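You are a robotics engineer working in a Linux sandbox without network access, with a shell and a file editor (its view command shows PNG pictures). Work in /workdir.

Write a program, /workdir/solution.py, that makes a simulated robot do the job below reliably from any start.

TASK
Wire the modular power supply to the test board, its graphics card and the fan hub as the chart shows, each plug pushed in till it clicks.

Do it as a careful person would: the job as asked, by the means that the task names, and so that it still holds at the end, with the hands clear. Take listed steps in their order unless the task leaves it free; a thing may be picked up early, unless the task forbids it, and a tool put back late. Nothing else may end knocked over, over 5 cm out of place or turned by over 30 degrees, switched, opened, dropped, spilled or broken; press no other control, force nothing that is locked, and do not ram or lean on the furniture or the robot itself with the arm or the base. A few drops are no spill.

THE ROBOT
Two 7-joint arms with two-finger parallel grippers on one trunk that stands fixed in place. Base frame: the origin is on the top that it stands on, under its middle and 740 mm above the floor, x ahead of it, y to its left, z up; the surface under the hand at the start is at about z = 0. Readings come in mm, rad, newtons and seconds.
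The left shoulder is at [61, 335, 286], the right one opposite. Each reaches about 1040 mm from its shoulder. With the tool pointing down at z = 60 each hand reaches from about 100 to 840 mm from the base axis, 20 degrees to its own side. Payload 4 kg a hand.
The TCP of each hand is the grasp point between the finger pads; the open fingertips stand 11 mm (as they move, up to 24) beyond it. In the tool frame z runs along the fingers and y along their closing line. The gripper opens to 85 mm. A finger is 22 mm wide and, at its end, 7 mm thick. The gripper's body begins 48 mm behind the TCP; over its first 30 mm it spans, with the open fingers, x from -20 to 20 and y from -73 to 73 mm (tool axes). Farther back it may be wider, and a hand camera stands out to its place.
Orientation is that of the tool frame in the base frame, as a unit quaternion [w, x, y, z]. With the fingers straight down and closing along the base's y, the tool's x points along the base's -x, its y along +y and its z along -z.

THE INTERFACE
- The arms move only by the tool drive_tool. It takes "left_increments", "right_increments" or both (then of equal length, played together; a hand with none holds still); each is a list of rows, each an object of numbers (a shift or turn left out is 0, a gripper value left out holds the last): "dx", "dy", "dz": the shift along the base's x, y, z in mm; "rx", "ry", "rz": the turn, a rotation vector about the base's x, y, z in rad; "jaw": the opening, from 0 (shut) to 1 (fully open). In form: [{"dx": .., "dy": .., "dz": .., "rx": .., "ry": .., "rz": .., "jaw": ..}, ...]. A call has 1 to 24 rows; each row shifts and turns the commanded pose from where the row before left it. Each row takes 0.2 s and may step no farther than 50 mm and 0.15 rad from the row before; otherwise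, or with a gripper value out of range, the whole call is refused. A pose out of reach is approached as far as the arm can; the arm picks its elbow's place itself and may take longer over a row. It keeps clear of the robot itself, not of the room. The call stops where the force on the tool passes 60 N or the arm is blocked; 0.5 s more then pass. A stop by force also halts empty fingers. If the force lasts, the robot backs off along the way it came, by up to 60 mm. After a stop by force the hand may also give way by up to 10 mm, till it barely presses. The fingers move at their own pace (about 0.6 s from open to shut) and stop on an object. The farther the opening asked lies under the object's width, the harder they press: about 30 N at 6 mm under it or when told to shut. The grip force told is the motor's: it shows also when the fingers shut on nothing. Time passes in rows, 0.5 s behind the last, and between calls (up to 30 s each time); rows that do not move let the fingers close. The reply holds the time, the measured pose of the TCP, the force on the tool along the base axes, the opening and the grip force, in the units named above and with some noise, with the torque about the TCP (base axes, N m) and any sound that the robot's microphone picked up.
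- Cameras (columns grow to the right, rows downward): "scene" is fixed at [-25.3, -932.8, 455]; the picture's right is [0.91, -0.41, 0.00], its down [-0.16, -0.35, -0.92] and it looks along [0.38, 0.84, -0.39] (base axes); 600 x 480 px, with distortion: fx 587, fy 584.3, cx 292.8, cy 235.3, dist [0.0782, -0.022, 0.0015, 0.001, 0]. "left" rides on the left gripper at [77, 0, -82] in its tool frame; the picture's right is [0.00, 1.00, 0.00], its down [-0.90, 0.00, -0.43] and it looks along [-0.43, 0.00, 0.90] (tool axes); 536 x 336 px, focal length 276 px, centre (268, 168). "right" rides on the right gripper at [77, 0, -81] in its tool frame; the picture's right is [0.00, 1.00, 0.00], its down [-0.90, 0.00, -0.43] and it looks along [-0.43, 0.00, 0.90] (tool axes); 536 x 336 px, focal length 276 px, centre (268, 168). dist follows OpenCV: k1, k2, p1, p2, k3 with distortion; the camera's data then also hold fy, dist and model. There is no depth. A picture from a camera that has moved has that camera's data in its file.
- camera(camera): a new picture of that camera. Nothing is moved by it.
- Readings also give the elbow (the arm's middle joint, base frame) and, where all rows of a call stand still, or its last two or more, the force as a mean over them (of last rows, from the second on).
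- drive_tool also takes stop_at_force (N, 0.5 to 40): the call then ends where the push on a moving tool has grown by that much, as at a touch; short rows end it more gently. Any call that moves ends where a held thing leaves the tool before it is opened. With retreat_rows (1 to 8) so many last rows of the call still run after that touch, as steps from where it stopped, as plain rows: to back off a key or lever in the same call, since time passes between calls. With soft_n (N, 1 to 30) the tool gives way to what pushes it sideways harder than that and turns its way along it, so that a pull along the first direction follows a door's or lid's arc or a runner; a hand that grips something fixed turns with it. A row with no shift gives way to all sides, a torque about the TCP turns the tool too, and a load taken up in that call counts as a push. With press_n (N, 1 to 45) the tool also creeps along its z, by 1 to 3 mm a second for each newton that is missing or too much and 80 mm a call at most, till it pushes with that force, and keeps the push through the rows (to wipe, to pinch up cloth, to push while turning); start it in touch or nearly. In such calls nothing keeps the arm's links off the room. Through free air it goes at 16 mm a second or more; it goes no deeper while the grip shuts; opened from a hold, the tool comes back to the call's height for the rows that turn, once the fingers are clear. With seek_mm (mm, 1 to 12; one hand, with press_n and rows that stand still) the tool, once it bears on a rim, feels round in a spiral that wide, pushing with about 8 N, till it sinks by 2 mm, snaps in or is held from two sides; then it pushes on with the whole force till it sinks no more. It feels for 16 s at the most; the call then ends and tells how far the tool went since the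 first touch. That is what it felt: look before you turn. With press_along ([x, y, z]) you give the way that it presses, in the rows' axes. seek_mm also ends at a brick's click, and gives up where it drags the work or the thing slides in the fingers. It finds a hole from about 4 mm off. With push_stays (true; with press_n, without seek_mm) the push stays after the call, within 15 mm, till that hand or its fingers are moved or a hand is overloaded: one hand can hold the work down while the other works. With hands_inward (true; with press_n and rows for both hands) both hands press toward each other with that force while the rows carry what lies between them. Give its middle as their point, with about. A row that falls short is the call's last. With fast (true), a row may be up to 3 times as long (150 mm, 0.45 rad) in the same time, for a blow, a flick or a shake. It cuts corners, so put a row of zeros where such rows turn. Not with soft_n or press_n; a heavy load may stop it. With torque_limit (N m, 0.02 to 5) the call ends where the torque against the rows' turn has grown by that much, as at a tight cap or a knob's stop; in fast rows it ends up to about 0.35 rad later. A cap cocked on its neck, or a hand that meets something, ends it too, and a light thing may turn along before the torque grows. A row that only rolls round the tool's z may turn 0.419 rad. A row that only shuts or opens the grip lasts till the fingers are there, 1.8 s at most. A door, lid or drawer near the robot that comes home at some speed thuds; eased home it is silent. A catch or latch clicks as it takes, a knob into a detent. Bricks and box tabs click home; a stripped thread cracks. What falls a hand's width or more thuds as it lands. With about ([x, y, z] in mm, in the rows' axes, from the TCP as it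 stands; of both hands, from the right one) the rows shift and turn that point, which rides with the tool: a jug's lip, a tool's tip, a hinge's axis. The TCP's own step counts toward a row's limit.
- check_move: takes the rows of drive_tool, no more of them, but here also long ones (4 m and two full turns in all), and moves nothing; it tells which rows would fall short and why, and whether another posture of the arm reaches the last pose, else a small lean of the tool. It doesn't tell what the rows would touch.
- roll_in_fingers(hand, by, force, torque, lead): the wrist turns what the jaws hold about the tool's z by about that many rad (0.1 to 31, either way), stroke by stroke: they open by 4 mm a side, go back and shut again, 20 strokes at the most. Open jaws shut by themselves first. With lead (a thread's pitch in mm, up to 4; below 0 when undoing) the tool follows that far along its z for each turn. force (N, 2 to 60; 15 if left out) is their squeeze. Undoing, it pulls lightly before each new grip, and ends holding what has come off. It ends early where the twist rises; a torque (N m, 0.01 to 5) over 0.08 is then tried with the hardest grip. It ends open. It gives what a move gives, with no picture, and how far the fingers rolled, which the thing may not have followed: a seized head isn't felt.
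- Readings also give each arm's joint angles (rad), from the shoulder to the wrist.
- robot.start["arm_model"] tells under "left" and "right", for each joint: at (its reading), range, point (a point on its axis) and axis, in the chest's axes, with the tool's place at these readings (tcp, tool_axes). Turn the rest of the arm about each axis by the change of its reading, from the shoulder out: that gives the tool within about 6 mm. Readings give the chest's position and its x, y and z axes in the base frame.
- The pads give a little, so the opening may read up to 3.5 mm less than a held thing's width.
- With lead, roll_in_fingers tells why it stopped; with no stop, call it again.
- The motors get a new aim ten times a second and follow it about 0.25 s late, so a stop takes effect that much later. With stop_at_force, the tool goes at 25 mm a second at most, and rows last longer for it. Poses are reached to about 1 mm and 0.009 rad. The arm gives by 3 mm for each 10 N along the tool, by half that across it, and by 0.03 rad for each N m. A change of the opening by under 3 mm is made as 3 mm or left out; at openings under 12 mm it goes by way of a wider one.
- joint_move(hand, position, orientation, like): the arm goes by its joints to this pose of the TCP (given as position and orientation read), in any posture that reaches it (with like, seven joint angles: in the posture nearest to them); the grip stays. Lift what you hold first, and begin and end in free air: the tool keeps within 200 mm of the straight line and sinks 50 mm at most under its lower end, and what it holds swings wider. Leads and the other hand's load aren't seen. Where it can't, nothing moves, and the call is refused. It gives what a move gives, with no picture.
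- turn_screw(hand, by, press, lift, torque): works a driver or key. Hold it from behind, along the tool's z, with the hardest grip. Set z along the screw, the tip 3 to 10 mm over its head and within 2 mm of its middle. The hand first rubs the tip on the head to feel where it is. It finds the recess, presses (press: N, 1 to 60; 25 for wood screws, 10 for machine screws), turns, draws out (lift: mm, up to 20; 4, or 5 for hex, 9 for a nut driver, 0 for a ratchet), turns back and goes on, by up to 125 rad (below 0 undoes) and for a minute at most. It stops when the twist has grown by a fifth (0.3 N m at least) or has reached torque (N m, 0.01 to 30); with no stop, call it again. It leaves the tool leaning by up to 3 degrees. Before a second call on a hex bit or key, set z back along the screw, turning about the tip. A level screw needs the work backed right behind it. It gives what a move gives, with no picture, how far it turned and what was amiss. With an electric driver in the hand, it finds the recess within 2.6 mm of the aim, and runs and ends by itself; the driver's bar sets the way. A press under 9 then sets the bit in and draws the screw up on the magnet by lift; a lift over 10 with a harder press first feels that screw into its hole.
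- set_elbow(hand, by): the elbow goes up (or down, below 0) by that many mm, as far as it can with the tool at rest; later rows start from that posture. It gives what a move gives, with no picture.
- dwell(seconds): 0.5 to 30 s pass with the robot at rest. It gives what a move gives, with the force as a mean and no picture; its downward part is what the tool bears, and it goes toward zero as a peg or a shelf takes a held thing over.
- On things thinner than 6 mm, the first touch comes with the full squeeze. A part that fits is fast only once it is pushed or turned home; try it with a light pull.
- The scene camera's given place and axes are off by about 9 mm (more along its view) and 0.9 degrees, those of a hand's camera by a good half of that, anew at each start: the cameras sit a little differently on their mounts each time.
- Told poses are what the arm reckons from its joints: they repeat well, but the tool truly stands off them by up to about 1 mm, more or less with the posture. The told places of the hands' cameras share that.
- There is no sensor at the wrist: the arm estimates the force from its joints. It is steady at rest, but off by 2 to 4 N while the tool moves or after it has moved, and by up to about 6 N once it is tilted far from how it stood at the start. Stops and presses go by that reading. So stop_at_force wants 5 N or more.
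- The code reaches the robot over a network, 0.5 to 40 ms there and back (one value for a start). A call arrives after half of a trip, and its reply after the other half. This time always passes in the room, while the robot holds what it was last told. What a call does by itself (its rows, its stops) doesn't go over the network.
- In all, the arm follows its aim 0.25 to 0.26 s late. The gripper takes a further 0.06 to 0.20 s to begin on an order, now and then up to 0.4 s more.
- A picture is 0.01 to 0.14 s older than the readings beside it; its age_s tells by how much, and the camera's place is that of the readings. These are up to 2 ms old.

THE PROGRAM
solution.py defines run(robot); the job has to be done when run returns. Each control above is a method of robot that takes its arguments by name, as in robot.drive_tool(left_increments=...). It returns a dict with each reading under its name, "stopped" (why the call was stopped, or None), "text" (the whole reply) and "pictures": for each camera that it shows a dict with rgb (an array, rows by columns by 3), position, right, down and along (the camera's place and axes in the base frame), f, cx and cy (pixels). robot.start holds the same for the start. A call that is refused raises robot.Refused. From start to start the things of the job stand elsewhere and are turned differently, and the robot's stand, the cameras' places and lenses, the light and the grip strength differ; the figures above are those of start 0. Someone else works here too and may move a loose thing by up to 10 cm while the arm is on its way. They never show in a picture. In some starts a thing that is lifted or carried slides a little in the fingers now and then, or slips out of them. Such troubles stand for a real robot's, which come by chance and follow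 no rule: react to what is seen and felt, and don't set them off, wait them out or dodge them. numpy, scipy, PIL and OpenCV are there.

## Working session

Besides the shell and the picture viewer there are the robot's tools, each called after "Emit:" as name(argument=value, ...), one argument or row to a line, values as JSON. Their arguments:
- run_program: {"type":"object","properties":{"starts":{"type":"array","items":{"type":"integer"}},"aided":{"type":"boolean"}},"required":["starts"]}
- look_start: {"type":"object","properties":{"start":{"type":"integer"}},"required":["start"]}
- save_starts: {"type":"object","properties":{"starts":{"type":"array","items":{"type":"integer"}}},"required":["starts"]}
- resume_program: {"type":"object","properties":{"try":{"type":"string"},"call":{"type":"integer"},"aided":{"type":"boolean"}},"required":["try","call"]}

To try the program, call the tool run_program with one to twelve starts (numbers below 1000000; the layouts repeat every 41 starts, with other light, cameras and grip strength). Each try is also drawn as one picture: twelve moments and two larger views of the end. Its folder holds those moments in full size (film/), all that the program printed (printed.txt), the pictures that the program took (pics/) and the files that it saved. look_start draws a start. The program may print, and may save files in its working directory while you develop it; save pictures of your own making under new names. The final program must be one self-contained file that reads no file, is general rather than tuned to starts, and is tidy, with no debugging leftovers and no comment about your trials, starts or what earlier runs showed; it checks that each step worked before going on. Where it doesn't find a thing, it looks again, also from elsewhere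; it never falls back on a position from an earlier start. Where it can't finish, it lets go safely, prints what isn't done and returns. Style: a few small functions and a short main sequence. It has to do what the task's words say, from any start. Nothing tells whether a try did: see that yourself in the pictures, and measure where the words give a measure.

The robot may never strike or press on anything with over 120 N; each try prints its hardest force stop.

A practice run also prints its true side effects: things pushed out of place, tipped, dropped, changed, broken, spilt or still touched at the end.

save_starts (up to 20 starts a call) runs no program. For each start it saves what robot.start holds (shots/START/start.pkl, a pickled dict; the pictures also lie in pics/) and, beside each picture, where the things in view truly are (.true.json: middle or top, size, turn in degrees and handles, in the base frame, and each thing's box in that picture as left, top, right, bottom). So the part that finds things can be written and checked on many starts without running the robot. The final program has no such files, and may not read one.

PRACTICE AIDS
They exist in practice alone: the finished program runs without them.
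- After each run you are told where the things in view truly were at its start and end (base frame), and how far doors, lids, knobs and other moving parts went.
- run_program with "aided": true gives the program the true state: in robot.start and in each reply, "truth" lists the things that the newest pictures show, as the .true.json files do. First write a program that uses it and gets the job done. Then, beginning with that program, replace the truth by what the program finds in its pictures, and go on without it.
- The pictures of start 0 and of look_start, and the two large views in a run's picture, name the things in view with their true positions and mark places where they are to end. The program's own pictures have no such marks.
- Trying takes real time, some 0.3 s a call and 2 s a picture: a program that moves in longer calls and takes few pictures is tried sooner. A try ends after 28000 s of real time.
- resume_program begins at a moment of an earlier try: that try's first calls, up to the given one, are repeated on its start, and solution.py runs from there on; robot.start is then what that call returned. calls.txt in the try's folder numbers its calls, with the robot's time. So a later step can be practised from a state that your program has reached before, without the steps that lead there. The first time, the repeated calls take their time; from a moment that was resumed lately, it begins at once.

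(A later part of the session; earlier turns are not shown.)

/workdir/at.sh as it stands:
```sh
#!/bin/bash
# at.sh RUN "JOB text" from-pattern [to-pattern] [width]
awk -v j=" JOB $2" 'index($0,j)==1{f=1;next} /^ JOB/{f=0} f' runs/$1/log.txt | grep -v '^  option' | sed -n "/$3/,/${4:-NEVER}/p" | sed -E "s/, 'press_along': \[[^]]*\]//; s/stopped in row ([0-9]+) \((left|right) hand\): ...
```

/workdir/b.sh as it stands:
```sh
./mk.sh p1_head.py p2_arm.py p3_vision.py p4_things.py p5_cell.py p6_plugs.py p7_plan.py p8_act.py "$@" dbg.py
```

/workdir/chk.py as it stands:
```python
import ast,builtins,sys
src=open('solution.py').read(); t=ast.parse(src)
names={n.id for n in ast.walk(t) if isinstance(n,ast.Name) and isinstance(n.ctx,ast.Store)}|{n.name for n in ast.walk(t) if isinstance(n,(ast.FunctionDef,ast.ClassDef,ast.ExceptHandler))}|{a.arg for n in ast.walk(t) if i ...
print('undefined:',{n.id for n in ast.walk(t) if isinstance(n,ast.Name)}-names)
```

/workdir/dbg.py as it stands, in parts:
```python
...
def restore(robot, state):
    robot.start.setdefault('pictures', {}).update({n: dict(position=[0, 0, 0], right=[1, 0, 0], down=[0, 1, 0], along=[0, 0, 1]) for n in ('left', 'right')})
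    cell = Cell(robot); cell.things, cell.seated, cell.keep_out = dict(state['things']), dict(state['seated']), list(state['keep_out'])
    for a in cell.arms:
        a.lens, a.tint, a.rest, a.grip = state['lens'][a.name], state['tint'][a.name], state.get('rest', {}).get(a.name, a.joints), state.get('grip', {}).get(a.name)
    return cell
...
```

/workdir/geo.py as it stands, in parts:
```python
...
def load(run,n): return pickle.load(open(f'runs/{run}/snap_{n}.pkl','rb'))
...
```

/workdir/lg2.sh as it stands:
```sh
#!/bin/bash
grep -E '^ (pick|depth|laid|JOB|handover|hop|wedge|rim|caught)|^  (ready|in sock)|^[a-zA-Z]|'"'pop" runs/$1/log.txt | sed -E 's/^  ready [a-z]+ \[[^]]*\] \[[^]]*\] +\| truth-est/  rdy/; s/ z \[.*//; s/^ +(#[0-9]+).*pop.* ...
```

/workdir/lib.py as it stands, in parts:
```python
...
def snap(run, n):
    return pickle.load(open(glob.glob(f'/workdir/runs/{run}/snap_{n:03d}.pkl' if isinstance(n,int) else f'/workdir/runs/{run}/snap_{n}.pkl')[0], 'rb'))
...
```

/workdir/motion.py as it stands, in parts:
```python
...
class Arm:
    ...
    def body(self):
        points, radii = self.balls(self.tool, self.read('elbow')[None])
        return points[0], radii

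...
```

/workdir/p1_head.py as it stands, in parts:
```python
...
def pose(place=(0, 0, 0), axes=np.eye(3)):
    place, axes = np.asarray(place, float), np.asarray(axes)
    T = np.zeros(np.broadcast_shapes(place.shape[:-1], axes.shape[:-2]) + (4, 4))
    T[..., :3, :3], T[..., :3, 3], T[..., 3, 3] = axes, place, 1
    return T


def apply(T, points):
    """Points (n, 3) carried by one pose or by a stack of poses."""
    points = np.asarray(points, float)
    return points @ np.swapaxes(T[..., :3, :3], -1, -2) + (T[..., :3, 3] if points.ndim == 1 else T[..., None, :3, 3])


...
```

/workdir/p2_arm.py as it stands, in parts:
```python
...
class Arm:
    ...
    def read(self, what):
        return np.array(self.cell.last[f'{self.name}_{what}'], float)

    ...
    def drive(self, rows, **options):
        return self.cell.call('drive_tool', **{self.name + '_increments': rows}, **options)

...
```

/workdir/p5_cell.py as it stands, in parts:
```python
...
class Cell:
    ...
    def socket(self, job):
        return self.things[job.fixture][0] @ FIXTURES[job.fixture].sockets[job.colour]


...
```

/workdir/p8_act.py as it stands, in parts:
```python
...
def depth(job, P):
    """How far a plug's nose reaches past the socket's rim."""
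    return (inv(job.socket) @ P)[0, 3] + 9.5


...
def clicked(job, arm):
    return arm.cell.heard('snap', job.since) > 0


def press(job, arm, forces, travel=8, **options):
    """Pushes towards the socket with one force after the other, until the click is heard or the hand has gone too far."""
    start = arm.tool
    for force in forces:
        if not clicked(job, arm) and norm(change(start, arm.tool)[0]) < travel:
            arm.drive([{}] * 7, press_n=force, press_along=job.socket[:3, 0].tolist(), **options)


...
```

```bash
cd /workdir; for r in runs/024_start* runs/025_start*; do ./lg2.sh ${r#runs/} | grep -oE 'rim [-0-9.~]+' ; done | sed 's/rim //' | awk -F'~' '{print $0}' | sort -n | awk '{printf "%s  ", $0} END{print ""}' | fold -w 220
```

```text
-19.7  -19.6  -19.4  -18.8  -14.9  -11.0  -9.3  -9.0  -8.8  -8.8  -6.3~3.5  -5.1~10.1~4.8  -4.7~8.5~4.4  -4.4~0.1~0.4~0.1~0.7~0.5~0.3~0.7~0.7~0.6~-0.3~0.5~0.8~-0.6  -4.4~7.6~4.7  -3.9~9.4~4.7  -3.8~0.1~0.4~3.9  -3.5~2.9 
 -2.8~1.6  -2.6~-0.3~0.3~0.1~0.4~0.5~0.5~0.4~0.6~0.7~0.4~0.6~2.1  -2.6~-2.6~-3.0~-2.4~-2.9~-2.9~-3.0~-2.9~-1.6~-2.8~-3.5~-2.4~-4.1~-2.2  -2.3~-0.2~0.5~0.2~1.3~0.7~1.2~0.6~3.4  -2.2~3.1  -2.1~0.1~3.9  -2.1~0.6~1.5  -2.1~1
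.6  -1.9~1.0~5.8  -1.9~4.5  -1.8~-0.2~2.0  -1.7~5.1  -1.6~2.6  -1.5~0.4~2.9  -1.5~1.0~1.7  -1.5~1.2~0.3~0.5~0.7~1.9  -1.5~3.6  -1.5~4.2  -1.5~5.1  -1.4~2.8  -1.3~0.0~0.2~0.5~0.6~1.3~1.6  -1.3~0.5~4.2  -1.3~1.6  -1.3~2.5 
 -1.3~3.5  -1.3~3.6  -1.3~4.9  -1.2~0.2~4.5  -1.2~0.6~0.5~0.8~9.2~3.2  -1.2~3.4  -1.2~4.4  -1.2~4.4  -1.1~0.9~3.4  -1.1~5.0  -1.1~5.4  -1.0~1.4~1.1~-0.0~3.2  -1.0~2.2  -1.0~3.1  -1.0~4.1  -1.0~4.7  -0.9~2.8  -0.9~4.3  -0
.9~5.1  -0.8~2.9  -0.8~3.0  -0.8~4.0  -0.8~4.4  -0.8~4.7  -0.8~4.9  -0.8~5.1  -0.7~0.1~1.2~0.2~0.1~0.6~0.6~0.7~0.9~2.1  -0.7~0.6~0.6~5.5  -0.7~1.4  -0.7~2.5  -0.7~2.6  -0.7~4.0  -0.7~4.3  -0.7~4.3  -0.7~4.7  -0.7~5.3  -0
.6~1.4~0.0~-0.1~-0.1~0.2~0.5~5.7  -0.6~2.4  -0.6~2.8  -0.6~3.0  -0.6~3.6  -0.6~3.7  -0.6~4.2  -0.6~4.3  -0.6~4.6  -0.6~4.6  -0.6~4.7  -0.5~0.2~5.0  -0.5~2.5  -0.5~3.1  -0.5~4.3  -0.5~4.5  -0.5~4.5  -0.5~4.5  -0.5~4.9  -0
.4~0.1~3.0  -0.4~0.8~1.3~0.7~3.8  -0.4~3.0  -0.4~3.1  -0.4~3.2  -0.4~4.4  -0.3~0.1~0.1~0.4~0.4~0.4~0.6~0.7~0.4~0.6~0.5~0.7~0.8~0.6  -0.3~0.3~1.4~0.1~1.8  -0.3~0.3~4.2  -0.3~0.5~0.1~0.5~0.5~0.7~3.6  -0.3~1.6  -0.3~2.7  -0
.3~3.4  -0.3~4.1  -0.3~4.6  -0.3~4.7  -0.3~4.9  -0.3~4.9  -0.3~5.7  -0.2~0.4~1.6~0.4~0.3~0.6~0.2~0.6~0.3~0.9~0.5~0.7~0.5~0.7  -0.2~2.6  -0.2~3.0  -0.2~3.1  -0.2~3.7  -0.2~3.8  -0.2~3.8  -0.2~3.8  -0.2~4.0  -0.2~4.1  -0.2
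~4.6  -0.2~5.3  -0.1~0.2~0.3~2.1  -0.1~1.1~3.7  -0.1~2.4  -0.1~2.8  -0.1~2.8  -0.1~2.9  -0.1~3.3  -0.1~4.1  -0.1~4.8  -0.1~5.0  -0.1~5.8  -0.0~3.0  -0.0~3.2  -0.0~3.6  -0.0~4.2  -0.0~4.7  -0.0~5.2  -0.0~9.0  0.0~0.2~3.7 
 0.0~2.9  0.0~2.9  0.0~3.7  0.0~4.0  0.0~4.1  0.0~4.1  0.0~4.7  0.1~1.2~0.1~-0.1~0.2~0.0~0.5~1.3~0.3~1.5  0.1~1.3~-0.0~1.4~0.2~2.6  0.1~4.4  0.1~4.7  0.2~1.7  0.2~2.9  0.2~3.7  0.2~3.9  0.2~3.9  0.2~4.3  0.2~4.8  0.2~5.2
  0.2~5.3  0.2~6.3  0.3~-0.0~2.3  0.3~1.6  0.3~2.9  0.3~3.6  0.3~3.7  0.3~3.8  0.3~3.8  0.3~4.4  0.3~5.0  0.4~0.4~-1.2~-0.9~-0.9~-0.9~0.2~3.5  0.4~0.8~0.3~0.2~0.3~0.3~0.6~3.1  0.4~1.4  0.4~2.3  0.4~2.4  0.4~3.6  0.4~3.7 
 0.4~4.9  0.5~-0.3~0.1~3.6  0.5~2.6  0.5~3.2  0.5~3.8  0.5~3.8  0.5~4.8  0.6~0.1~0.2~4.0  0.6~1.0~0.9~1.1~-0.7~-0.2~-0.8~0.4~-0.6~-0.5~-0.6~0.1~-0.4~-1.0  0.6~3.5  0.6~3.7  0.6~3.9  0.6~4.6  0.7~1.4~1.9~0.6~0.4~0.5~0.3~1
.9~0.7~2.3~0.6~1.2~0.7~1.0  0.8~4.5  0.9~4.4  0.9~4.9  1.0~8.6  1.0~8.6  1.1~3.0  1.1~3.8  1.3~4.2  1.5~0.2~0.1~4.7  1.6~3.2  1.6~5.1  1.8~0.4~0.1~0.9~0.5~2.0  1.9~-0.1~2.6  2.0~0.0~0.1~0.0~0.4~0.4~0.1~0.4~0.4~0.5~0.4~0.
3~10.2~0.7  2.1~-0.0~2.9  2.4~0.4~1.6~0.5~0.3~0.8~0.3~0.8~0.4~0.8~0.3~0.6~0.6~0.8  3.4~0.0~0.1~0.2~3.1  3.6~-0.0~0.2~0.1~3.1  3.6~0.2~-0.2~0.5~-0.1~1.3~0.2~0.4~0.0~-0.1~0.8~0.7~8.3~0.1  3.7~-0.2~4.1  4.0~0.2~1.7  4.4~-0.
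2~-0.1~-0.0~1.3  4.4~1.6~3.6  4.6~0.2~0.5~0.1~0.7~0.3~0.4~0.6~0.6~0.8~0.6~0.6~10.0~1.8  5.8~0.3~6.5  6.2~0.1~10.0~-0.0~10.4~8.7~8.9~8.9~9.7~9.3~8.5~8.6~10.7~0.1  6.4~1.6  8.2  9.1  9.3  
```

```bash
cd /workdir; for r in runs/023_start* runs/024_start* runs/025_start*; do awk -v r=${r#runs/} '/^ JOB/{j=$2" "$3} /^  take/{t=$2} /^ pick/{t=$5} /^ hop/{h=$4} /^ depth/{d=$2} /^ caught/{c=$2} /^ wedge/{print r, j, "lean", t, "hop", h, "d", d, "c", c, $0}' $r/log.txt; done | sort -k2,3 | awk '{$1=$1};1'; echo; for r in runs/024_start* runs/025_start*; do awk -v r=${r#runs/} '/^ JOB/{j=$2" "$3} /^ depth/{print j, $3}' $r/log.txt; done | sort | uniq -c
```

```text
024_start9 black power lean -10 hop 1.9 d 6.2 c 0.2 wedge [0.3 3.4] 1
025_start50 black power lean -10 hop 3.5 d 1.6 c 0.2 wedge [-0.9 7.8] 1
023_start0 black test lean 60 hop 2.7 d 8.9 c 0.3 wedge [ 3.5 20.2] 1
023_start10 black test lean 60 hop 3.3 d 14.9 c 0.0 wedge [ 2.9 24. ] 0
024_start10 black test lean 120 hop 2.6 d 5.9 c 0.9 wedge [10.2 12.5] 0
024_start17 black test lean 120 hop 2.9 d 2.1 c 0.9 wedge [ 1.6 10. ] 0
024_start20 black test lean 120 hop 1.7 d 3.0 c 0.9 wedge [-0.7 22.8] 0
025_start78 black test lean 50 hop 2.3 d 8.4 c 0.9 wedge [12. 27.3] 0
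025_start41 blue fan lean 80 hop 4.4 d 0.0 c 4.0 wedge [10. 23.1] 0
024_start37 blue power lean 0 hop 3.0 d 5.4 c 0.4 wedge [-6.4 -0.6] 1
025_start44 blue power lean -10 hop 2.8 d 9.2 c 0.4 wedge [-4.3 -1.2] 1
024_start0 red power lean 0 hop 2.0 d 3.9 c 0.9 wedge [11.7 23.9] 0
024_start21 red power lean -10 hop 1.6 d 8.9 c 1.4 wedge [11.5 28. ] 0
024_start3 red power lean -20 hop 2.3 d 3.5 c 0.6 wedge [2.3 2.3] 0
024_start3 red power lean -20 hop 3.8 d 4.4 c 0.3 wedge [12. 22.2] 0
024_start3 red power lean 10 hop 1.7 d 5.9 c 0.4 wedge [1.9 2.4] 0
024_start37 red power lean 40 hop 2.1 d 1.8 c 1.2 wedge [10.6 23.1] 0
025_start44 red power lean 0 hop 3.2 d 6.2 c 1.1 wedge [1.5 9.9] 1
025_start61 red test lean 90 hop 4.8 d 3.1 c 3.0 wedge [12.1 23.2] 0
024_start17 white power lean -20 hop 2.0 d 7.1 c 1.0 wedge [11.1 22.1] 0
024_start20 white power lean 0 hop 1.6 d -0.4 c 1.0 wedge [11.4 22.5] 0
024_start25 white power lean 10 hop 1.6 d 1.7 c 1.0 wedge [11.5 22.6] 0
024_start37 white power lean -10 hop 2.9 d 5.6 c 0.6 wedge [-1.7 5. ] 1
024_start38 white power lean -20 hop 2.1 d 2.0 c 1.0 wedge [12.3 22.5] 0
024_start38 white power lean 0 hop 2.1 d 4.6 c 0.8 wedge [ 0.1 22.9] 0
024_start9 white power lean -10 hop 1.8 d 2.3 c 1.4 wedge [11.9 25.5] 0
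025_start44 white power lean 0 hop 3.2 d 7.9 c 0.5 wedge [-1.3 3.3] 1
025_start58 white power lean 30 hop 4.1 d 6.7 c 0.4 wedge [1.5 1.5] 1

      2 black power False
     24 black power True
      6 black test False
     19 black test True
      3 blue fan False
     24 blue fan True
      3 blue power False
     22 blue power True
     10 red power False
     16 red power True
      1 red test False
     25 red test True
      9 white power False
     17 white power True
     24 white test True
```

```bash
cd /workdir; ./at.sh 025_start78 "black test board 0" "sockets" "wedge" 170 | sed 's/{head pan[^}]*}//' | cut -c1-150 | head -60
```

```text
sockets [-0.2 0.2 -0.7]
refit black [296.4 -4.6 64.4] [-88 83 1] [ 0.4 -0.7 -0.5 -0.2 -6.5 0. ] 72 102 [0.25 0.21] | truth-est [ 0.3 -0.3 -0.4] yaw -88.0 tilt 2 z [54.0,92.0]
ready black [296.4 -4.6 64.4] [-88 83 1] | truth-est [ 0.3 -0.3 -0.4] yaw -88.0 tilt 2 z [54.0,92.0]
#160 dr l 287.9 [300.8,-14.1,75.0] F [0.9,-3.3,2.4] w 52.5 37.5 {saf: 20} 
#161 dr l 290.5 [301.4,-15.5,66.0] F [2.5,-2.7,1.9] w 52.5 37.6 {saf: 6} STOP10 touch
#162 dr l 292.4 [301.5,-15.4,66.0] F [0.5,-2.0,12.3] w 52.5 38.1 {press_n: 12} 
rim 0.4
#163 dr l 293.3 [301.8,-15.0,69.4] F [1.2,-3.3,1.5] w 52.5 37.8 {saf: 20} 
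#164 dr l 294.1 [296.8,-14.4,68.8] F [1.9,-2.2,0.9] w 52.5 38.0 {saf: 20} 
#165 dr l 294.8 [296.8,-14.5,68.9] F [1.7,-2.1,0.7] w 52.5 37.5 {saf: 20} 
#166 dr l 296.7 [297.1,-15.3,63.7] F [1.3,-4.0,10.1] w 52.5 37.4 {press_n: 12} 
hop 0 0 2.3 [0.3 0.7]
#167 dr l 298.6 [297.4,-17.0,61.1] F [0.8,-3.5,20.9] w 52.5 37.9 {press_n: 20,soft_n: 3} 
#168 dr l 300.6 [297.5,-17.5,60.6] F [1.3,-2.7,26.4] w 52.5 38.2 {press_n: 26,soft_n: 3} 
#169 dr l 302.5 [297.1,-17.1,57.6] F [-1.1,-2.1,36.1] w 52.5 38.0 {press_n: 31,soft_n: 3} 
depth 8.4 False
#170 dr l 303.2 [297.2,-17.1,57.7] F [6.2,-6.6,1.1] w 52.5 38.3 
#171 dr l 303.9 [297.2,-17.0,58.0] F [2.4,-5.2,0.9] w 52.5 37.8 
#172 dr l 305.0 [297.5,-17.0,58.6] F [-5.3,-2.1,0.2] w 52.5 37.6 
#173 dr l 306.1 [296.6,-17.1,59.6] F [9.0,-7.3,0.3] w 52.5 37.3 
#174 dr l 307.3 [296.9,-17.2,59.4] F [2.8,-6.7,0.9] w 52.5 37.7 
caught 0.9
#175 dr l 308.6 [296.8,-17.4,59.3] F [1.6,-1.6,1.3] w 66.5 0.0 
#176 dr l 310.0 [296.9,-10.3,79.5] F [2.2,-1.8,-0.3] w 66.5 0.0 {saf: 20} 
#177 dr l 311.1 [296.9,-10.4,79.4] F [1.5,-1.9,0.3] w 36.5 0.1 
#178 dr l 311.8 [297.2,-12.5,77.7] F [1.7,-2.2,0.2] w 36.5 0.2 {saf: 20} 
#179 dr l 313.9 [297.4,-11.9,66.6] F [2.8,-1.5,0.1] w 36.5 0.1 {saf: 6} 
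#180 dr l 315.9 [296.4,-12.6,51.4] F [1.1,-0.7,17.6] w 36.8 0.9 {press_n: 20,soft_n: 3} 
wedge [12. 27.3] 0
```

```bash
cd /workdir; cat > t63.py <<'E'
import glob,pickle,collections
import numpy as np
def calls(r):
    with open(r+'/calls.pkl','rb') as f:
        while True:
            try: yield pickle.load(f)
            except EOFError: return
for r in sorted(glob.glob('runs/*')):
    try: cs=list(calls(r))
    except Exception: continue
    d=collections.defaultdict(list)
    for c in cs:
        if len(c)<5: continue
        k,name,kw,last,rep=c
        if rep is None: continue
        for h in ('left','right'):
            rows=kw.get(h+'_increments')
            if rows and 'jaw' in rows[-1] and rep[h+'_gripper_force']>10:
                d[(h[0],'shut' if rows[-1]['jaw']==0 else int(round((rep[h+'_width']-85*rows[-1]['jaw'])/3)*3))].append(rep[h+'_gripper_force'])
    if d and (r[5:8]<'024' or r.endswith('78')): print(r[5:], {k:int(np.median(v)) for k,v in sorted(d.items(),key=str)})
E
python3 t63.py | sed "s/[(')]//g" | cut -c1-170 | tail -32
```

```text
018_start3 {l, shut: 36}
019_start10 {l, shut: 40, r, shut: 40, r, 3: 13}
019_start17 {l, shut: 32, r, shut: 33}
019_start3 {l, shut: 36, r, shut: 36}
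019_start9 {l, shut: 30, l, 3: 17, r, shut: 31}
023_start0 {l, shut: 30, r, shut: 29}
023_start10 {l, shut: 40, r, shut: 40}
023_start12 {l, shut: 38, r, shut: 38}
023_start25 {l, shut: 36, r, shut: 36}
023_start3 {l, shut: 36, r, shut: 36}
025_start78 {l, shut: 37, l, 12: 37, r, 12: 37, r, 6: 38}
```

```bash
cd /workdir; cat > t64.py <<'E'
import glob,pickle,re,sys
import numpy as np
from scipy.spatial.transform import Rotation as Rot
def calls(r):
    with open(r+'/calls.pkl','rb') as f:
        while True:
            try: yield pickle.load(f)
            except EOFError: return
for r in sorted(glob.glob('runs/02[45]*')):
    cs={c[0]:c for c in calls(r)}
    job=None; out={}; 
    for l in open(r+'/log.txt'):
        if l.startswith(' JOB'): job=l.split()[1][:3]+l.split()[2][0]
        m=re.match(r'\s+#(\d+) dr',l)
        if m and "'snap" in l:
            c=cs[int(m[1])]; out.setdefault(job,[]).append(c[2].get('press_n',0))
    g=[rep[h+'_gripper_force'] for k,n,kw,last,rep in cs.values() if rep for h in('left','right') if rep[h+'_gripper_force']>25]
    print(r[5:].ljust(12), int(np.median(g)), ' '.join(f"{j}:{'/'.join(map(str,out.get(j,['-'])))}".ljust(10) for j in ('blap','blat','blup','bluf','whit','whip','redt','redp')))
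E
python3 t64.py
```

```text
024_start0   29 blap:26    blat:20    blup:20    bluf:26    whit:26    whip:26    redt:26    redp:-    
024_start10  40 blap:26/31 blat:-     blup:20    bluf:26    whit:20    whip:26    redt:26    redp:20   
024_start12  38 blap:26    blat:26    blup:0     bluf:31    whit:31    whip:-     redt:26    redp:20   
024_start14  30 blap:20    blat:26    blup:26    bluf:20    whit:26    whip:20    redt:-     redp:20   
024_start17  32 blap:31/31 blat:-     blup:26    bluf:20    whit:20    whip:-     redt:20    redp:31   
024_start20  29 blap:26    blat:-     blup:26    bluf:12    whit:20    whip:20    redt:20    redp:20   
024_start21  38 blap:20    blat:20    blup:20    bluf:26    whit:26    whip:20    redt:20    redp:-    
024_start25  36 blap:26    blat:20    blup:20    bluf:20    whit:20    whip:-     redt:20    redp:-    
024_start3   36 blap:20    blat:12    blup:26    bluf:20    whit:20    whip:20    redt:26    redp:-    
024_start37  32 blap:26    blat:20    blup:27    bluf:26    whit:20    whip:27    redt:20    redp:-    
024_start38  35 blap:31    blat:20    blup:26    bluf:26    whit:20    whip:-     redt:20    redp:-    
024_start9   30 blap:20    blat:-     blup:26    bluf:20    whit:31    whip:26    redt:12    redp:20   
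025_start41  34 blap:31    blat:20    blup:20    bluf:20    whit:26    whip:20    redt:20    redp:20   
025_start44  36 blap:26    blat:20    blup:45    bluf:26    whit:20    whip:27    redt:20/26 redp:39   
025_start50  35 blap:27    blat:20    blup:20    bluf:26    whit:20    whip:31    redt:20    redp:31   
025_start51  32 blap:20    blat:20    blup:26    bluf:20    whit:20    whip:26    redt:20    redp:20   
025_start53  32 blap:31    blat:20    blup:26    bluf:26    whit:20    whip:31    redt:20    redp:26   
025_start55  36 blap:26    blat:26    blup:20    bluf:31    whit:26    whip:20    redt:20    redp:26   
025_start58  39 blap:31    blat:26    blup:26    bluf:20    whit:20    whip:0     redt:20    redp:20   
025_start61  36 blap:31    blat:20    blup:26    bluf:31    whit:20    whip:26    redt:20/20 redp:-    
025_start62  28 blap:20    blat:20    blup:31    bluf:26    whit:20    whip:20    redt:20    redp:20   
025_start66  35 blap:26    blat:26    blup:20/20 bluf:20    whit:26    whip:26    redt:20    redp:26   
025_start78  37 blap:20    blat:-     blup:20    bluf:26    whit:31    whip:20    redt:20    redp:26   
025_start79  43 blap:20    blat:26    blup:26    bluf:31    whit:26    whip:20    redt:20    redp:20   
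```

```bash
cd /workdir; cat > t65.py <<'E'
import glob,pickle,re,sys
import numpy as np
from scipy.spatial.transform import Rotation as Rot
np.set_printoptions(suppress=True,precision=1,linewidth=200)
def calls(r):
    with open(r+'/calls.pkl','rb') as f:
        while True:
            try: yield pickle.load(f)
            except EOFError: return
for r in sorted(glob.glob('runs/025*')):
    cs={c[0]:c for c in calls(r)}
    job=None; R0=None; s=r[10:]
    for l in open(r+'/log.txt'):
        if l.startswith(' JOB'): job=l.split()[1][:3]+l.split()[2][0]+l.split()[-1]
        if job!=sys.argv[1]: continue
        m=re.match(r'\s+#(\d+) dr (.)',l)
        if l.startswith('  take'): s+=' lean '+l.split()[1]
        if l.startswith('  ready'): s+=' tilt '+l.split('tilt')[1].split()[0]; R0=None
        if l.startswith((' caught',' wedge')): break
        if m and 'press_n' in l:
            c=cs[int(m[1])]; h='left' if m[2]=='l' else 'right'
            R=Rot.from_quat(np.roll(c[4][h+'_orientation'],-1)); p=np.array(c[4][h+'_position'])
            if R0 is None or c[2]['press_n']==12: R0=R; p0=p; last=s; s12=f" | T {np.array(c[4][h+'_ft_torque'])[:2].round(2).tolist()}"; continue
            s+=s12; s12=''
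            s+=f" |{c[2]['press_n']}:{c[4][h+'_contact_force'][2]:.0f}N rot{np.degrees((R*R0.inv()).as_rotvec())[:2]} d{(p-p0)[1:]} T{c[4][h+'_ft_torque'][0]}"+('*' if 'snap' in l else '')
    print(re.sub(' +',' ',s))
E
python3 t65.py blat0
```

```text
tart41 lean 60 tilt 1 | T [-0.2, -0.02] |20:18N rot[ 0.8 -0. ] d[-0.4 -7.6] T-0.09*
tart44 lean 60 tilt 7 | T [-0.07, -0.26] |20:20N rot[0.7 0.1] d[-0.9 -4.7] T-0.04*
tart50
tart51 lean 60 tilt 1 | T [-0.05, -0.38] |20:19N rot[-0. 0.2] d[ 0.1 -4.1] T0.03*
tart53
tart55 lean 50 tilt 1 | T [-0.31, 0.02] |20:19N rot[0.8 0.2] d[-0.3 -1.9] T0.04 |26:26N rot[1.1 0.1] d[-0.9 -6.2] T0.0*
tart58 lean 60 tilt 1 | T [-0.06, 0.24] |20:20N rot[0.4 0.4] d[-0.3 -1.9] T0.13 |26:25N rot[0.8 0. ] d[-0.4 -6.1] T-0.02*
tart61 lean 60 tilt 1 | T [0.46, -0.04] |20:21N rot[ 0.3 -0. ] d[-0.1 -4.5] T0.54*
tart62 lean 50 tilt 0 | T [0.27, -0.42] |20:20N rot[ 0.1 -0.4] d[-0.1 -7.9] T0.2*
tart66
tart78 lean 50 tilt 2 | T [0.12, 0.13] |20:21N rot[1.2 0.8] d[-1.7 -2.6] T0.28 |26:26N rot[2.1 1. ] d[-2.2 -3.1] T0.37 |31:36N rot[ 2. -0.4] d[-1.8 -6.1] T-0.31
tart79 lean 50 tilt 2 | T [0.11, 0.11] |20:19N rot[ 0.4 -0.1] d[-0.1 -1. ] T0.22 |26:26N rot[ 0.8 -0.1] d[-0.4 -5.4] T0.18*
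```

```bash
cd /workdir; cat x2.py; cat x3.py; cat mk.sh; cat lib.py; sed -n 1,60p t11.py; grep -n "take\|snap " runs/025_start78/log.txt | sed -n 1,30p | cut -c1-150
```

```text
WIRING = WIRING[:2]
_run0 = run
def run(robot):
    _run0(robot)
    cell = robot.cell
    print(' JOB end check')
    for colour, fixture in WIRING:
        job = Record(colour=colour, fixture=fixture); job.socket = cell.socket(job)
        seat = cell.seated.pop((fixture, colour), None)
        with suppress(Trouble):
            plug_in_socket(job, measure_fixture(cell, job))
        if seat: cell.seated[fixture, colour] = seat
    for arm in cell.arms:
        with suppress(Trouble):
            arm.retire()
#!/bin/bash
cat "$@" > solution.py
import pickle, glob, time, sys
for _p in ('p1_head.py','p2_arm.py','p3_vision.py','p4_things.py','p5_cell.py','p6_plugs.py','p7_plan.py','p8_act.py'):
    try: exec(open('/workdir/'+_p).read())
    except FileNotFoundError: pass
from mont import mont
np.set_printoptions(suppress=True, precision=2, linewidth=200)
def snap(run, n):
    return pickle.load(open(glob.glob(f'/workdir/runs/{run}/snap_{n:03d}.pkl' if isinstance(n,int) else f'/workdir/runs/{run}/snap_{n}.pkl')[0], 'rb'))
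def tool_of(s, cam=None):
    cam=cam or s['cam']; r=s['reading']
    return pose(r[cam+'_position'], Rot.from_quat(np.roll(r[cam+'_orientation'],-1)).as_matrix())
def six(T): return np.r_[T[:3,3], np.degrees(Rot.from_matrix(T[:3,:3]).as_rotvec())]
def project(view,P):
    q=apply(inv(view.camera),np.atleast_2d(P)); return q[:,:2]/q[:,2:]*view.focus+view.centre
def draw(view, items, centre=None, half=60, s=4, gamma=0.7, hw=None):
    """items: (shape, T[, colour])"""
    c=project(view, centre)[0] if centre is not None else np.array(view.centre)
    hw=hw or half
    M=np.array([[s,0,(hw-c[0])*s],[0,s,(half-c[1])*s]],float)
    im=cv2.warpAffine(view.picture['rgb'],M,(int(2*hw*s),int(2*half*s)),flags=cv2.INTER_CUBIC)
    im=(255*(im/255.)**gamma).astype(np.uint8)
    for it in items:
        sh,T=it[:2]; col=it[2] if len(it)>2 else (0,255,0)
        f=sh.facing(apply(inv(T),view.camera[:3,3])[None])[0]
        m=(f>0.02)&(sh.areas==0)
        for p in project(view,apply(T,sh.points[m])):
            q=(M@np.r_[p,1]).round().astype(int)
            if abs(q).max()<1e4: cv2.circle(im,tuple(int(k) for k in q),1,col,-1)
    return im
ST=[0,3,5,9,12,14,17,20,21,25,26,38]
def calib(snaps):
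    views=[View(s['pic'],inv(tool_of(s))@told(s['pic']),(0,0)) for s in snaps]
    w=snaps[0]['reading'][snaps[0]['cam']+'_width']
    seeds=nudge(random.normal(size=(400,6))*[4,4,6,0,0,0],np.zeros(3))
    P,W=fit(Shape(pads(w),2.),views,seeds,[1,1,1,.2,.2,.2],fading(1.5,24),straying(np.eye(4),[6,6,6,.4,.4,.4]))
    return inv(views[0].camera)@inv(P[0])@views[0].camera
def truth_pose(t):
    R=turn('z',t['yaw']+90); return pose(np.array(t['centre'])+R@[9,0,-2],R)
def mkview(s,M,tint,known=()):
    return View(s['pic'],told(s['pic'])@M,tint,[(tool_of(s,c),hand_parts(s['reading'][c+'_width'])) for c in ('left','right')]+list(known))
def snaps(run):
    return [pickle.load(open(f,'rb')) for f in sorted(glob.glob(f'/workdir/runs/{run}/snap_[0-9]*.pkl'))]
def tags(run):
    d={}
    for l in open(f'/workdir/runs/{run}/log.txt'):
        if l.startswith(' TAG'): d.setdefault(l.split()[1],[]).append(int(l.split()[2]))
    return d
RUNS=["014_start3","015_start9","015_start12","015_start17","015_start25"]
def tune(parts, obs, step=1., rng=2., rounds=2, skip=(), sym=()):
    """obs: list of (view, T). coordinate search on the bounds of each box"""
    def score(ps):
        sh=Shape(ps,step); return sum(v.score(sh,T[None,None],0.15)[0].item() for v,T in obs)
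    for r in range(rounds):
        for i,p in enumerate(parts):
            for side in ('low','high'):
                for k in range(3):
                    if (i,side,k) in skip: continue
                    a=getattr(p,side); x0=a[k]; ds=np.linspace(-rng,rng,9)/(1+r*1.5); sc=[]
                    for d in ds:
                        a[k]=x0+d; sc.append(score(parts) if (p.high>p.low).all() else -1e9)
                    a[k]=x0+ds[np.argmax(np.array(sc)-1e-3*abs(ds)*sc[4])]
    for p in parts: print(p.colour,np.c_[p.low,p.high].round(1).tolist())
class FakeCell(Cell):
    def __init__(self, things): self.things=things
def rview(s, state=None):
    st=state or s['state']; T=tool_of(s)
    return View(s['pic'],T@st['lens'][s['cam']],st['tint'][s['cam']],[t for n,t in st['things'].items() if n not in('unseen','walls')]+list(st.get('seated',{}).values())+[(tool_of(s,c),hand_parts(s['reading'][c+'_width'])) for c in ('left','right')])
def note(*a): pass
six=lambda T: np.r_[T[:3,3], np.degrees(Rot.from_matrix(T[:3,:3]).as_rotvec())]
from lib import *
def fake(s):
    c=Cell.__new__(Cell); c.last=dict(s['reading']); st=s['state']; th=st['things']
    if 'seated' in st: c.things,c.seated,c.keep_out=dict(th),dict(st['seated']),list(st['keep_out'])
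    else:
        c.things={k:v for k,v in th.items() if isinstance(k,str) and k!='walls'}; c.seated={k:v for k,v in th.items() if isinstance(k,tuple)}; c.keep_out=[th['walls']]
        if len(c.seated)>=2: c.keep_out.append((th['power supply'][0],BLACK_LOOP))
    c.last['pictures']={n:dict(position=[0,0,0],right=[1,0,0],down=[0,1,0],along=[0,0,1]) for n in ('left','right')}
    c.left,c.right=c.arms=Arm(c,'left'),Arm(c,'right')
    for a in c.arms:
        a.lens=st['lens'][a.name]; a.tint=st['tint'][a.name]
        a.rest=st['rest'][a.name] if 'rest' in st else np.array([.8,-.3,.5,2,.1,1.4,2.7] if a.side>0 else [-1.4,.6,-2.3,2,.4,1.6,2.2])
    for a in c.arms:
        if 1: a.rest=min([a.plan([pose([250,y*a.side,400],turn('ZY',0,180))]) for y in ((430,400) if a.side>0 else (580,550))],key=lambda w:w[0])[1][0]
    return c
def fakejob(c,colour,fixture):
    j=Record(colour=colour,fixture=fixture,tried=[],attempts=1,vain_searches=0,since=0,home=np.array([330.,-300 if colour in('black','blue') else 300,0])); j.socket=c.socket(j)
    j.anchor=next((T for (_,k),(T,_) in c.seated.items() if k==colour),None); j.takes=socket_grips(c,j); return j
3:    #3 snap 0 left
5:    #5 snap 1 left
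8:    #8 snap 2 left
11:    #11 snap 3 right
14:    #14 snap 4 right
17:    #17 snap 5 right
31:    #29 snap 6 right
35:    #33 snap 7 right
39:    #36 snap 8 right
42:    #39 snap 9 right
47:    #43 snap 10 right
52:    #48 snap 11 right
57:    #53 snap 12 right
62:    #58 snap 13 right
79:    #67 snap 14 left
88:    #75 snap 15 left
118:    #97 snap 16 right
123:    #102 snap 17 right
128:    #106 snap 18 right
131:    #109 snap 19 right
136:    #113 snap 20 right
143:    #120 snap 21 right
161:    #127 snap 22 right
177:    #141 snap 23 right
178:    #142 snap 24 left
181:    #144 snap 25 right
182:    #145 snap 26 left
185:  take 50 [0.6 0.  0.8] -3 [8.1]
198:    #159 snap 27 left
242:    #193 snap 28 right
```

```bash
cd /workdir; cat > mkx.py <<'E'
"""mkx.py RUN SNAP body.py -> xr.py : embeds the state of a snap"""
import sys,pickle,base64
s=pickle.load(open(f'runs/{sys.argv[1]}/snap_{int(sys.argv[2]):03d}.pkl','rb'))
open('xr.py','w').write(f"\nimport base64, pickle\nSTATE = pickle.loads(base64.b64decode({base64.b64encode(pickle.dumps(s['state']))!r}))\n"+open(sys.argv[3]).read())
E
cat > y1.py <<'E'
def tr(cell, arm, job, tag):
    cell.robot.camera(camera=arm.name)
    ts = [t for t in LOG.truth if t['name'].startswith(job.colour) and 'plug' in t['name']]
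    t = min(ts, key=lambda t: norm(job.socket[:3, 3] - t['centre']))
    print('TR', tag, (apply(inv(job.socket), np.array(t['centre'], float)) + [8.8 + 9.5, 0, -1.8]).round(1), t['tilt'], t['yaw'], 'est', round(depth(job, arm.plug), 1), clicked(job, arm))
def run(robot):
    cell = restore(robot, STATE); arm = cell.left
    job = Record(colour='black', fixture='test board', since=0); job.socket = cell.socket(job)
    tr(cell, arm, job, 'start')
    for f in (26, 31, 36, 42):
        press(job, arm, [f], soft_n=3); tr(cell, arm, job, f)
E
python3 mkx.py 025_start78 27 y1.py; ./b.sh xr.py; python3 chk.py; grep -n "^16[5-9]\|^170" runs/025_start78/calls.txt | cut -c1-150; ls runs/025_start78 | head -8
```

```text
undefined: set()
165:165 294.8 s drive_tool
166:166 296.7 s drive_tool
167:167 298.6 s drive_tool
168:168 300.6 s drive_tool
169:169 302.5 s drive_tool
170:170 303.2 s drive_tool
1650:1650 3120.8 s camera
1651:1651 3126.0 s joint_move
1652:1652 3127.9 s joint_move
1653:1653 3130.3 s joint_move
1654:1654 3132.3 s joint_move
1655:1655 3132.3 s camera
1656:1656 3134.3 s joint_move
1657:1657 3136.2 s joint_move
1658:1658 3136.2 s camera
1659:1659 3138.8 s joint_move
1660:1660 3140.5 s joint_move
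1661:1661 3142.4 s joint_move
1662:1662 3142.4 s camera
1663:1663 3144.7 s joint_move
1664:1664 3146.8 s joint_move
1665:1665 3148.9 s joint_move
1666:1666 3151.0 s joint_move
1667:1667 3153.2 s joint_move
1668:1668 3154.9 s joint_move
1669:1669 3154.9 s camera
1670:1670 3160.5 s drive_tool
1671:1671 3162.2 s joint_move
1672:1672 3164.2 s joint_move
1673:1673 3166.2 s joint_move
1674:1674 3168.2 s joint_move
1675:1675 3170.2 s drive_tool
1676:1676 3170.2 s camera
1677:1677 3171.6 s drive_tool
1678:1678 3173.3 s drive_tool
1679:1679 3174.5 s drive_tool
1680:1680 3176.0 s drive_tool
1681:1681 3186.6 s joint_move
1682:1682 3188.0 s joint_move
1683:1683 3189.6 s joint_move
1684:1684 3191.1 s drive_tool
1685:1685 3192.1 s drive_tool
1686:1686 3192.8 s drive_tool
1687:1687 3195.7 s drive_tool
1688:1688 3201.3 s drive_tool
1689:1689 3204.4 s joint_move
1690:1690 3206.4 s joint_move
1691:1691 3208.2 s joint_move
1692:1692 3211.3 s joint_move
1693:1693 3213.2 s joint_move
1694:1694 3215.0 s joint_move
1695:1695 3215.0 s camera
1696:1696 3217.6 s joint_move
1697:1697 3219.9 s joint_move
1698:1698 3221.2 s joint_move
1699:1699 3221.2 s camera
1700:1700 3225.7 s joint_move
1701:1701 3227.8 s joint_move
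1702:1702 3229.7 s joint_move
1703:1703 3232.0 s joint_move
1704:1704 3233.9 s joint_move
1705:1705 3234.0 s camera
1706:1706 3236.1 s joint_move
1707:1707 3237.6 s joint_move
1708:1708 3237.6 s camera
1709:1709 3239.7 s joint_move
calls.pkl
calls.txt
film
film.png
log.txt
notes.pkl
pics
printed.txt
```

Emit:
resume_program(
  try="025_start78",
  call=167,
  aided=true,
)

```text
start 78: the program ran to its end; ended at 306 s after 9 calls; force stops 0; side effects: wire main plug b is still touched; wire main lead is still touched; picture: runs/026_start78/film.png
truly, at the start (base frame, mm): twenty-four-pin power lead middle [179.0, -195.0, 12.0]; black twenty-four-pin plug middle [283.0, -164.0, 7.0], turned -105.0 degrees; black twenty-four-pin plug middle [260.0, -247.0, 7.0], turned -105.0 degrees; eight-pin power lead middle [207.0, 203.0, 7.0]; white eight-pin plug middle [302.0, 260.0, 7.0], turned -62.0 degrees; white eight-pin plug middle [327.0, 214.0, 7.0], turned -62.0 degrees; six-pin power lead middle [221.0, 327.0, 4.0]; red six-pin plug middle [290.0, 412.0, 7.0], turned -52.0 degrees; red six-pin plug middle [321.0, 372.0, 7.0], turned -52.0 degrees; four-pin power lead middle [262.0, -315.0, 3.0]; blue four-pin plug middle [359.0, -301.0, 7.0], turned -105.0 degrees; blue four-pin plug middle [346.0, -353.0, 7.0], turned -105.0 degrees; wiring chart middle [521.0, 207.0, 133.0], turned -82.0 degrees
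truly, at the end (base frame, mm): twenty-four-pin power lead middle [254.0, -61.0, 91.0]; black twenty-four-pin plug middle [318.0, -107.0, 33.0], turned -90.0 degrees; black twenty-four-pin plug middle [297.0, -9.0, 46.0], turned -180.0 degrees; six-pin power lead middle [221.0, 327.0, 4.0]; red six-pin plug middle [290.0, 412.0, 7.0], turned -52.0 degrees; red six-pin plug middle [321.0, 372.0, 7.0], turned -52.0 degrees; four-pin power lead middle [263.0, -313.0, 3.0]; blue four-pin plug middle [359.0, -301.0, 7.0], turned -108.0 degrees; blue four-pin plug middle [346.0, -353.0, 7.0], turned -105.0 degrees; wiring chart middle [521.0, 207.0, 133.0], turned -82.0 degrees
0 ok; 0 pops; TR start [4.8 0.3 1.3] 9 180.0 est 4; TR 26 [4.8 0.3 1.3] 10 -180.0 est 4.; TR 31 [4.8 0.3 2.3] 10 -180.0 est 8.; TR 36 [4.8 0.3 2.3] 11 -180.0 est 9.; TR 42 [4.8 0.3 2.3] 11 -180.0 est 9.
```

```bash
cd /workdir; cat > y0.py <<'E'
def tr(cell, arm, job, tag):
    cell.robot.camera(camera=arm.name)
    ts = [t for t in LOG.truth if t['name'].startswith(job.colour) and 'plug' in t['name']]
    t = min(ts, key=lambda t: norm(job.socket[:3, 3] - t['centre']))
    print(tag, *(apply(inv(job.socket), np.array(t['centre'], float)) + [8.8 + 9.5, 0, -1.8]).round(1)[[0, 2]], t['tilt'], 'e', *((inv(job.socket) @ arm.plug)[[0, 2], 3] + [9.5, 0]).round(1), 'F', *(arm.force @ job.socket[:3, :3]).round()[[0, 2]], int(clicked(job, arm)))
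def rows(way, n): return [dict(zip(('dx', 'dy', 'dz'), (way / n).tolist()))] * n
E
cat y0.py - > y1.py <<'E'
def run(robot):
    cell = restore(robot, STATE); arm = cell.left
    job = Record(colour='black', fixture='test board', since=0); job.socket = cell.socket(job)
    for z in (-1.5, -1.5, -1.5, 1.5, 1.5):
        if clicked(job, arm): break
        arm.drive(rows(z * job.socket[:3, 2], 3) + [{}] * 3, press_n=26, press_along=job.socket[:3, 0].tolist()); tr(cell, arm, job, z)
E
python3 mkx.py 025_start78 27 y1.py; ./b.sh xr.py; python3 chk.py
```

```text
undefined: set()
```

Emit:
resume_program(
  try="025_start78",
  call=167,
  aided=true,
)

```text
start 78: the program ran to its end; ended at 307 s after 10 calls; force stops 0; side effects: wire main plug b is still touched; wire main lead is still touched; picture: runs/027_start78/film.png
truly, at the start (base frame, mm): twenty-four-pin power lead middle [179.0, -195.0, 12.0]; black twenty-four-pin plug middle [283.0, -164.0, 7.0], turned -105.0 degrees; black twenty-four-pin plug middle [260.0, -247.0, 7.0], turned -105.0 degrees; eight-pin power lead middle [207.0, 203.0, 7.0]; white eight-pin plug middle [302.0, 260.0, 7.0], turned -62.0 degrees; white eight-pin plug middle [327.0, 214.0, 7.0], turned -62.0 degrees; six-pin power lead middle [221.0, 327.0, 4.0]; red six-pin plug middle [290.0, 412.0, 7.0], turned -52.0 degrees; red six-pin plug middle [321.0, 372.0, 7.0], turned -52.0 degrees; four-pin power lead middle [262.0, -315.0, 3.0]; blue four-pin plug middle [359.0, -301.0, 7.0], turned -105.0 degrees; blue four-pin plug middle [346.0, -353.0, 7.0], turned -105.0 degrees; wiring chart middle [521.0, 207.0, 133.0], turned -82.0 degrees
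truly, at the end (base frame, mm): twenty-four-pin power lead middle [256.0, -60.0, 93.0]; black twenty-four-pin plug middle [318.0, -107.0, 33.0], turned -90.0 degrees; black twenty-four-pin plug middle [297.0, -8.0, 46.0], turned -180.0 degrees; eight-pin power lead middle [207.0, 203.0, 7.0]; six-pin power lead middle [221.0, 327.0, 4.0]; red six-pin plug middle [290.0, 412.0, 7.0], turned -52.0 degrees; red six-pin plug middle [321.0, 372.0, 7.0], turned -52.0 degrees; four-pin power lead middle [263.0, -313.0, 3.0]; blue four-pin plug middle [359.0, -301.0, 7.0], turned -108.0 degrees; blue four-pin plug middle [346.0, -353.0, 7.0], turned -105.0 degrees; wiring chart middle [521.0, 207.0, 133.0], turned -82.0 degrees
0 ok; 0 pops; -1.5 4.8 1.3 9 e 4.7 1.6 F -26.0 6.0; -1.5 4.8 1.3 9 e 4.7 1.6 F -26.0 7.0; -1.5 4.8 1.3 9 e 4.7 1.6 F -26.0 9.0; 1.5 4.8 1.3 9 e 4.8 1.6 F -26.0 7.0 ; 1.5 4.8 1.3 9 e 4.9 1.6 F -26.0 6.0
```

```bash
cd /workdir; cat y0.py - > y1.py <<'E'
def run(robot):
    cell = restore(robot, STATE); arm = cell.left
    job = Record(colour='black', fixture='test board', since=0); job.socket = cell.socket(job)
    tr(cell, arm, job, 's')
    for f in (12, 20, 26, 31):
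        if clicked(job, arm): break
        press(job, arm, [f]); tr(cell, arm, job, f)
E
python3 mkx.py 025_start78 27 y1.py; ./b.sh xr.py; python3 chk.py; grep -A12 "take 50" runs/025_start78/log.txt | grep -v "#" | head; python3 - <<'E'
from lib import *
s=snap('025_start78',27); g=s['state']['grip']['left']; print(g.pose.round(2), g.width)
E
```

```text
undefined: set()
  take 50 [0.6 0.  0.8] -3 [8.1]
[[  0.65   0.     0.76 -24.84]
 [  0.01  -1.    -0.    -0.65]
 [  0.76   0.01  -0.65   6.9 ]
 [  0.     0.     0.     1.  ]] 52.5
```

Emit:
resume_program(
  try="025_start78",
  call=165,
  aided=true,
)

```text
start 78: the program ran to its end; ended at 303 s after 9 calls; force stops 0; side effects: wire main plug b is still touched; wire main lead is still touched; picture: runs/028_start78/film.png
truly, at the start (base frame, mm): twenty-four-pin power lead middle [179.0, -195.0, 12.0]; black twenty-four-pin plug middle [283.0, -164.0, 7.0], turned -105.0 degrees; black twenty-four-pin plug middle [260.0, -247.0, 7.0], turned -105.0 degrees; eight-pin power lead middle [207.0, 203.0, 7.0]; white eight-pin plug middle [302.0, 260.0, 7.0], turned -62.0 degrees; white eight-pin plug middle [327.0, 214.0, 7.0], turned -62.0 degrees; six-pin power lead middle [221.0, 327.0, 4.0]; red six-pin plug middle [290.0, 412.0, 7.0], turned -52.0 degrees; red six-pin plug middle [321.0, 372.0, 7.0], turned -52.0 degrees; four-pin power lead middle [262.0, -315.0, 3.0]; blue four-pin plug middle [359.0, -301.0, 7.0], turned -105.0 degrees; blue four-pin plug middle [346.0, -353.0, 7.0], turned -105.0 degrees; wiring chart middle [521.0, 207.0, 133.0], turned -82.0 degrees
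truly, at the end (base frame, mm): twenty-four-pin power lead middle [256.0, -61.0, 93.0]; black twenty-four-pin plug middle [318.0, -107.0, 33.0], turned -90.0 degrees; black twenty-four-pin plug middle [297.0, -9.0, 46.0], turned -180.0 degrees; eight-pin power lead middle [207.0, 203.0, 7.0]; six-pin power lead middle [221.0, 327.0, 4.0]; red six-pin plug middle [290.0, 412.0, 7.0], turned -52.0 degrees; red six-pin plug middle [321.0, 372.0, 7.0], turned -52.0 degrees; four-pin power lead middle [263.0, -313.0, 3.0]; blue four-pin plug middle [359.0, -301.0, 7.0], turned -108.0 degrees; blue four-pin plug middle [346.0, -353.0, 7.0], turned -105.0 degrees; wiring chart middle [521.0, 207.0, 133.0], turned -82.0 degrees
0 ok; 0 pops; s -3.2 -0.7 4 e -3.1 -0.0 F -1.0 2.0; 12 2.8 0.3 6 e 2.2 0.8 F -11.0 3.0 0; 20 3.8 1.3 8 e 4.6 1.8 F -20.0 3.0 0; 26 4.8 1.3 9 e 4.9 2.1 F -27.0 1.0 0; 31 4.8 2.3 10 e 5.9 2.0 F -31.0 0.0
```

```bash
cd /workdir; cat y0.py - > y1.py <<'E'
def run(robot):
    cell = restore(robot, STATE); arm = cell.left
    job = Record(colour='black', fixture='test board', since=0); job.socket = cell.socket(job)
    for z in (-3, -3, -3):
        if clicked(job, arm): break
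        arm.drive(rows(z * job.socket[:3, 2], 3) + [{}] * 4, press_n=5, press_along=job.socket[:3, 0].tolist()); tr(cell, arm, job, z)
        press(job, arm, [26]); tr(cell, arm, job, 26)
E
python3 mkx.py 025_start78 27 y1.py; ./b.sh xr.py; python3 chk.py
```

```text
undefined: set()
```

Emit:
resume_program(
  try="025_start78",
  call=167,
  aided=true,
)

```text
start 78: the program ran to its end; ended at 310 s after 12 calls; force stops 0; side effects: wire main plug b is still touched; wire main lead is still touched; picture: runs/029_start78/film.png
truly, at the start (base frame, mm): twenty-four-pin power lead middle [179.0, -195.0, 12.0]; black twenty-four-pin plug middle [283.0, -164.0, 7.0], turned -105.0 degrees; black twenty-four-pin plug middle [260.0, -247.0, 7.0], turned -105.0 degrees; eight-pin power lead middle [207.0, 203.0, 7.0]; white eight-pin plug middle [302.0, 260.0, 7.0], turned -62.0 degrees; white eight-pin plug middle [327.0, 214.0, 7.0], turned -62.0 degrees; six-pin power lead middle [221.0, 327.0, 4.0]; red six-pin plug middle [290.0, 412.0, 7.0], turned -52.0 degrees; red six-pin plug middle [321.0, 372.0, 7.0], turned -52.0 degrees; four-pin power lead middle [262.0, -315.0, 3.0]; blue four-pin plug middle [359.0, -301.0, 7.0], turned -105.0 degrees; blue four-pin plug middle [346.0, -353.0, 7.0], turned -105.0 degrees; wiring chart middle [521.0, 207.0, 133.0], turned -82.0 degrees
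truly, at the end (base frame, mm): twenty-four-pin power lead middle [255.0, -54.0, 90.0]; black twenty-four-pin plug middle [318.0, -107.0, 33.0], turned -90.0 degrees; black twenty-four-pin plug middle [297.0, -6.0, 42.0], turned -180.0 degrees; six-pin power lead middle [221.0, 327.0, 4.0]; red six-pin plug middle [290.0, 412.0, 7.0], turned -52.0 degrees; red six-pin plug middle [321.0, 372.0, 7.0], turned -52.0 degrees; four-pin power lead middle [263.0, -313.0, 3.0]; blue four-pin plug middle [359.0, -301.0, 7.0], turned -108.0 degrees; blue four-pin plug middle [346.0, -353.0, 7.0], turned -105.0 degrees; wiring chart middle [521.0, 207.0, 133.0], turned -82.0 degrees
0 ok; 0 pops; -3 4.8 1.3 8 e 4.3 1.5 F -5.0 9.0 0; 26 4.8 1.3 9 e 4.7 1.6 F -26.0 8.0 0; -3 4.8 1.3 7 e 4.8 1.4 F -4.0 15.0 0; 26 5.8 1.3 7 e 5.9 1.2 F -25.0 11.0 ; -3 4.8 0.3 6 e 5.9 0.9 F -5.0 19.0 0; 26 8.8 -0.7 2 e 10.4 -1.0 F -25.0 14
```

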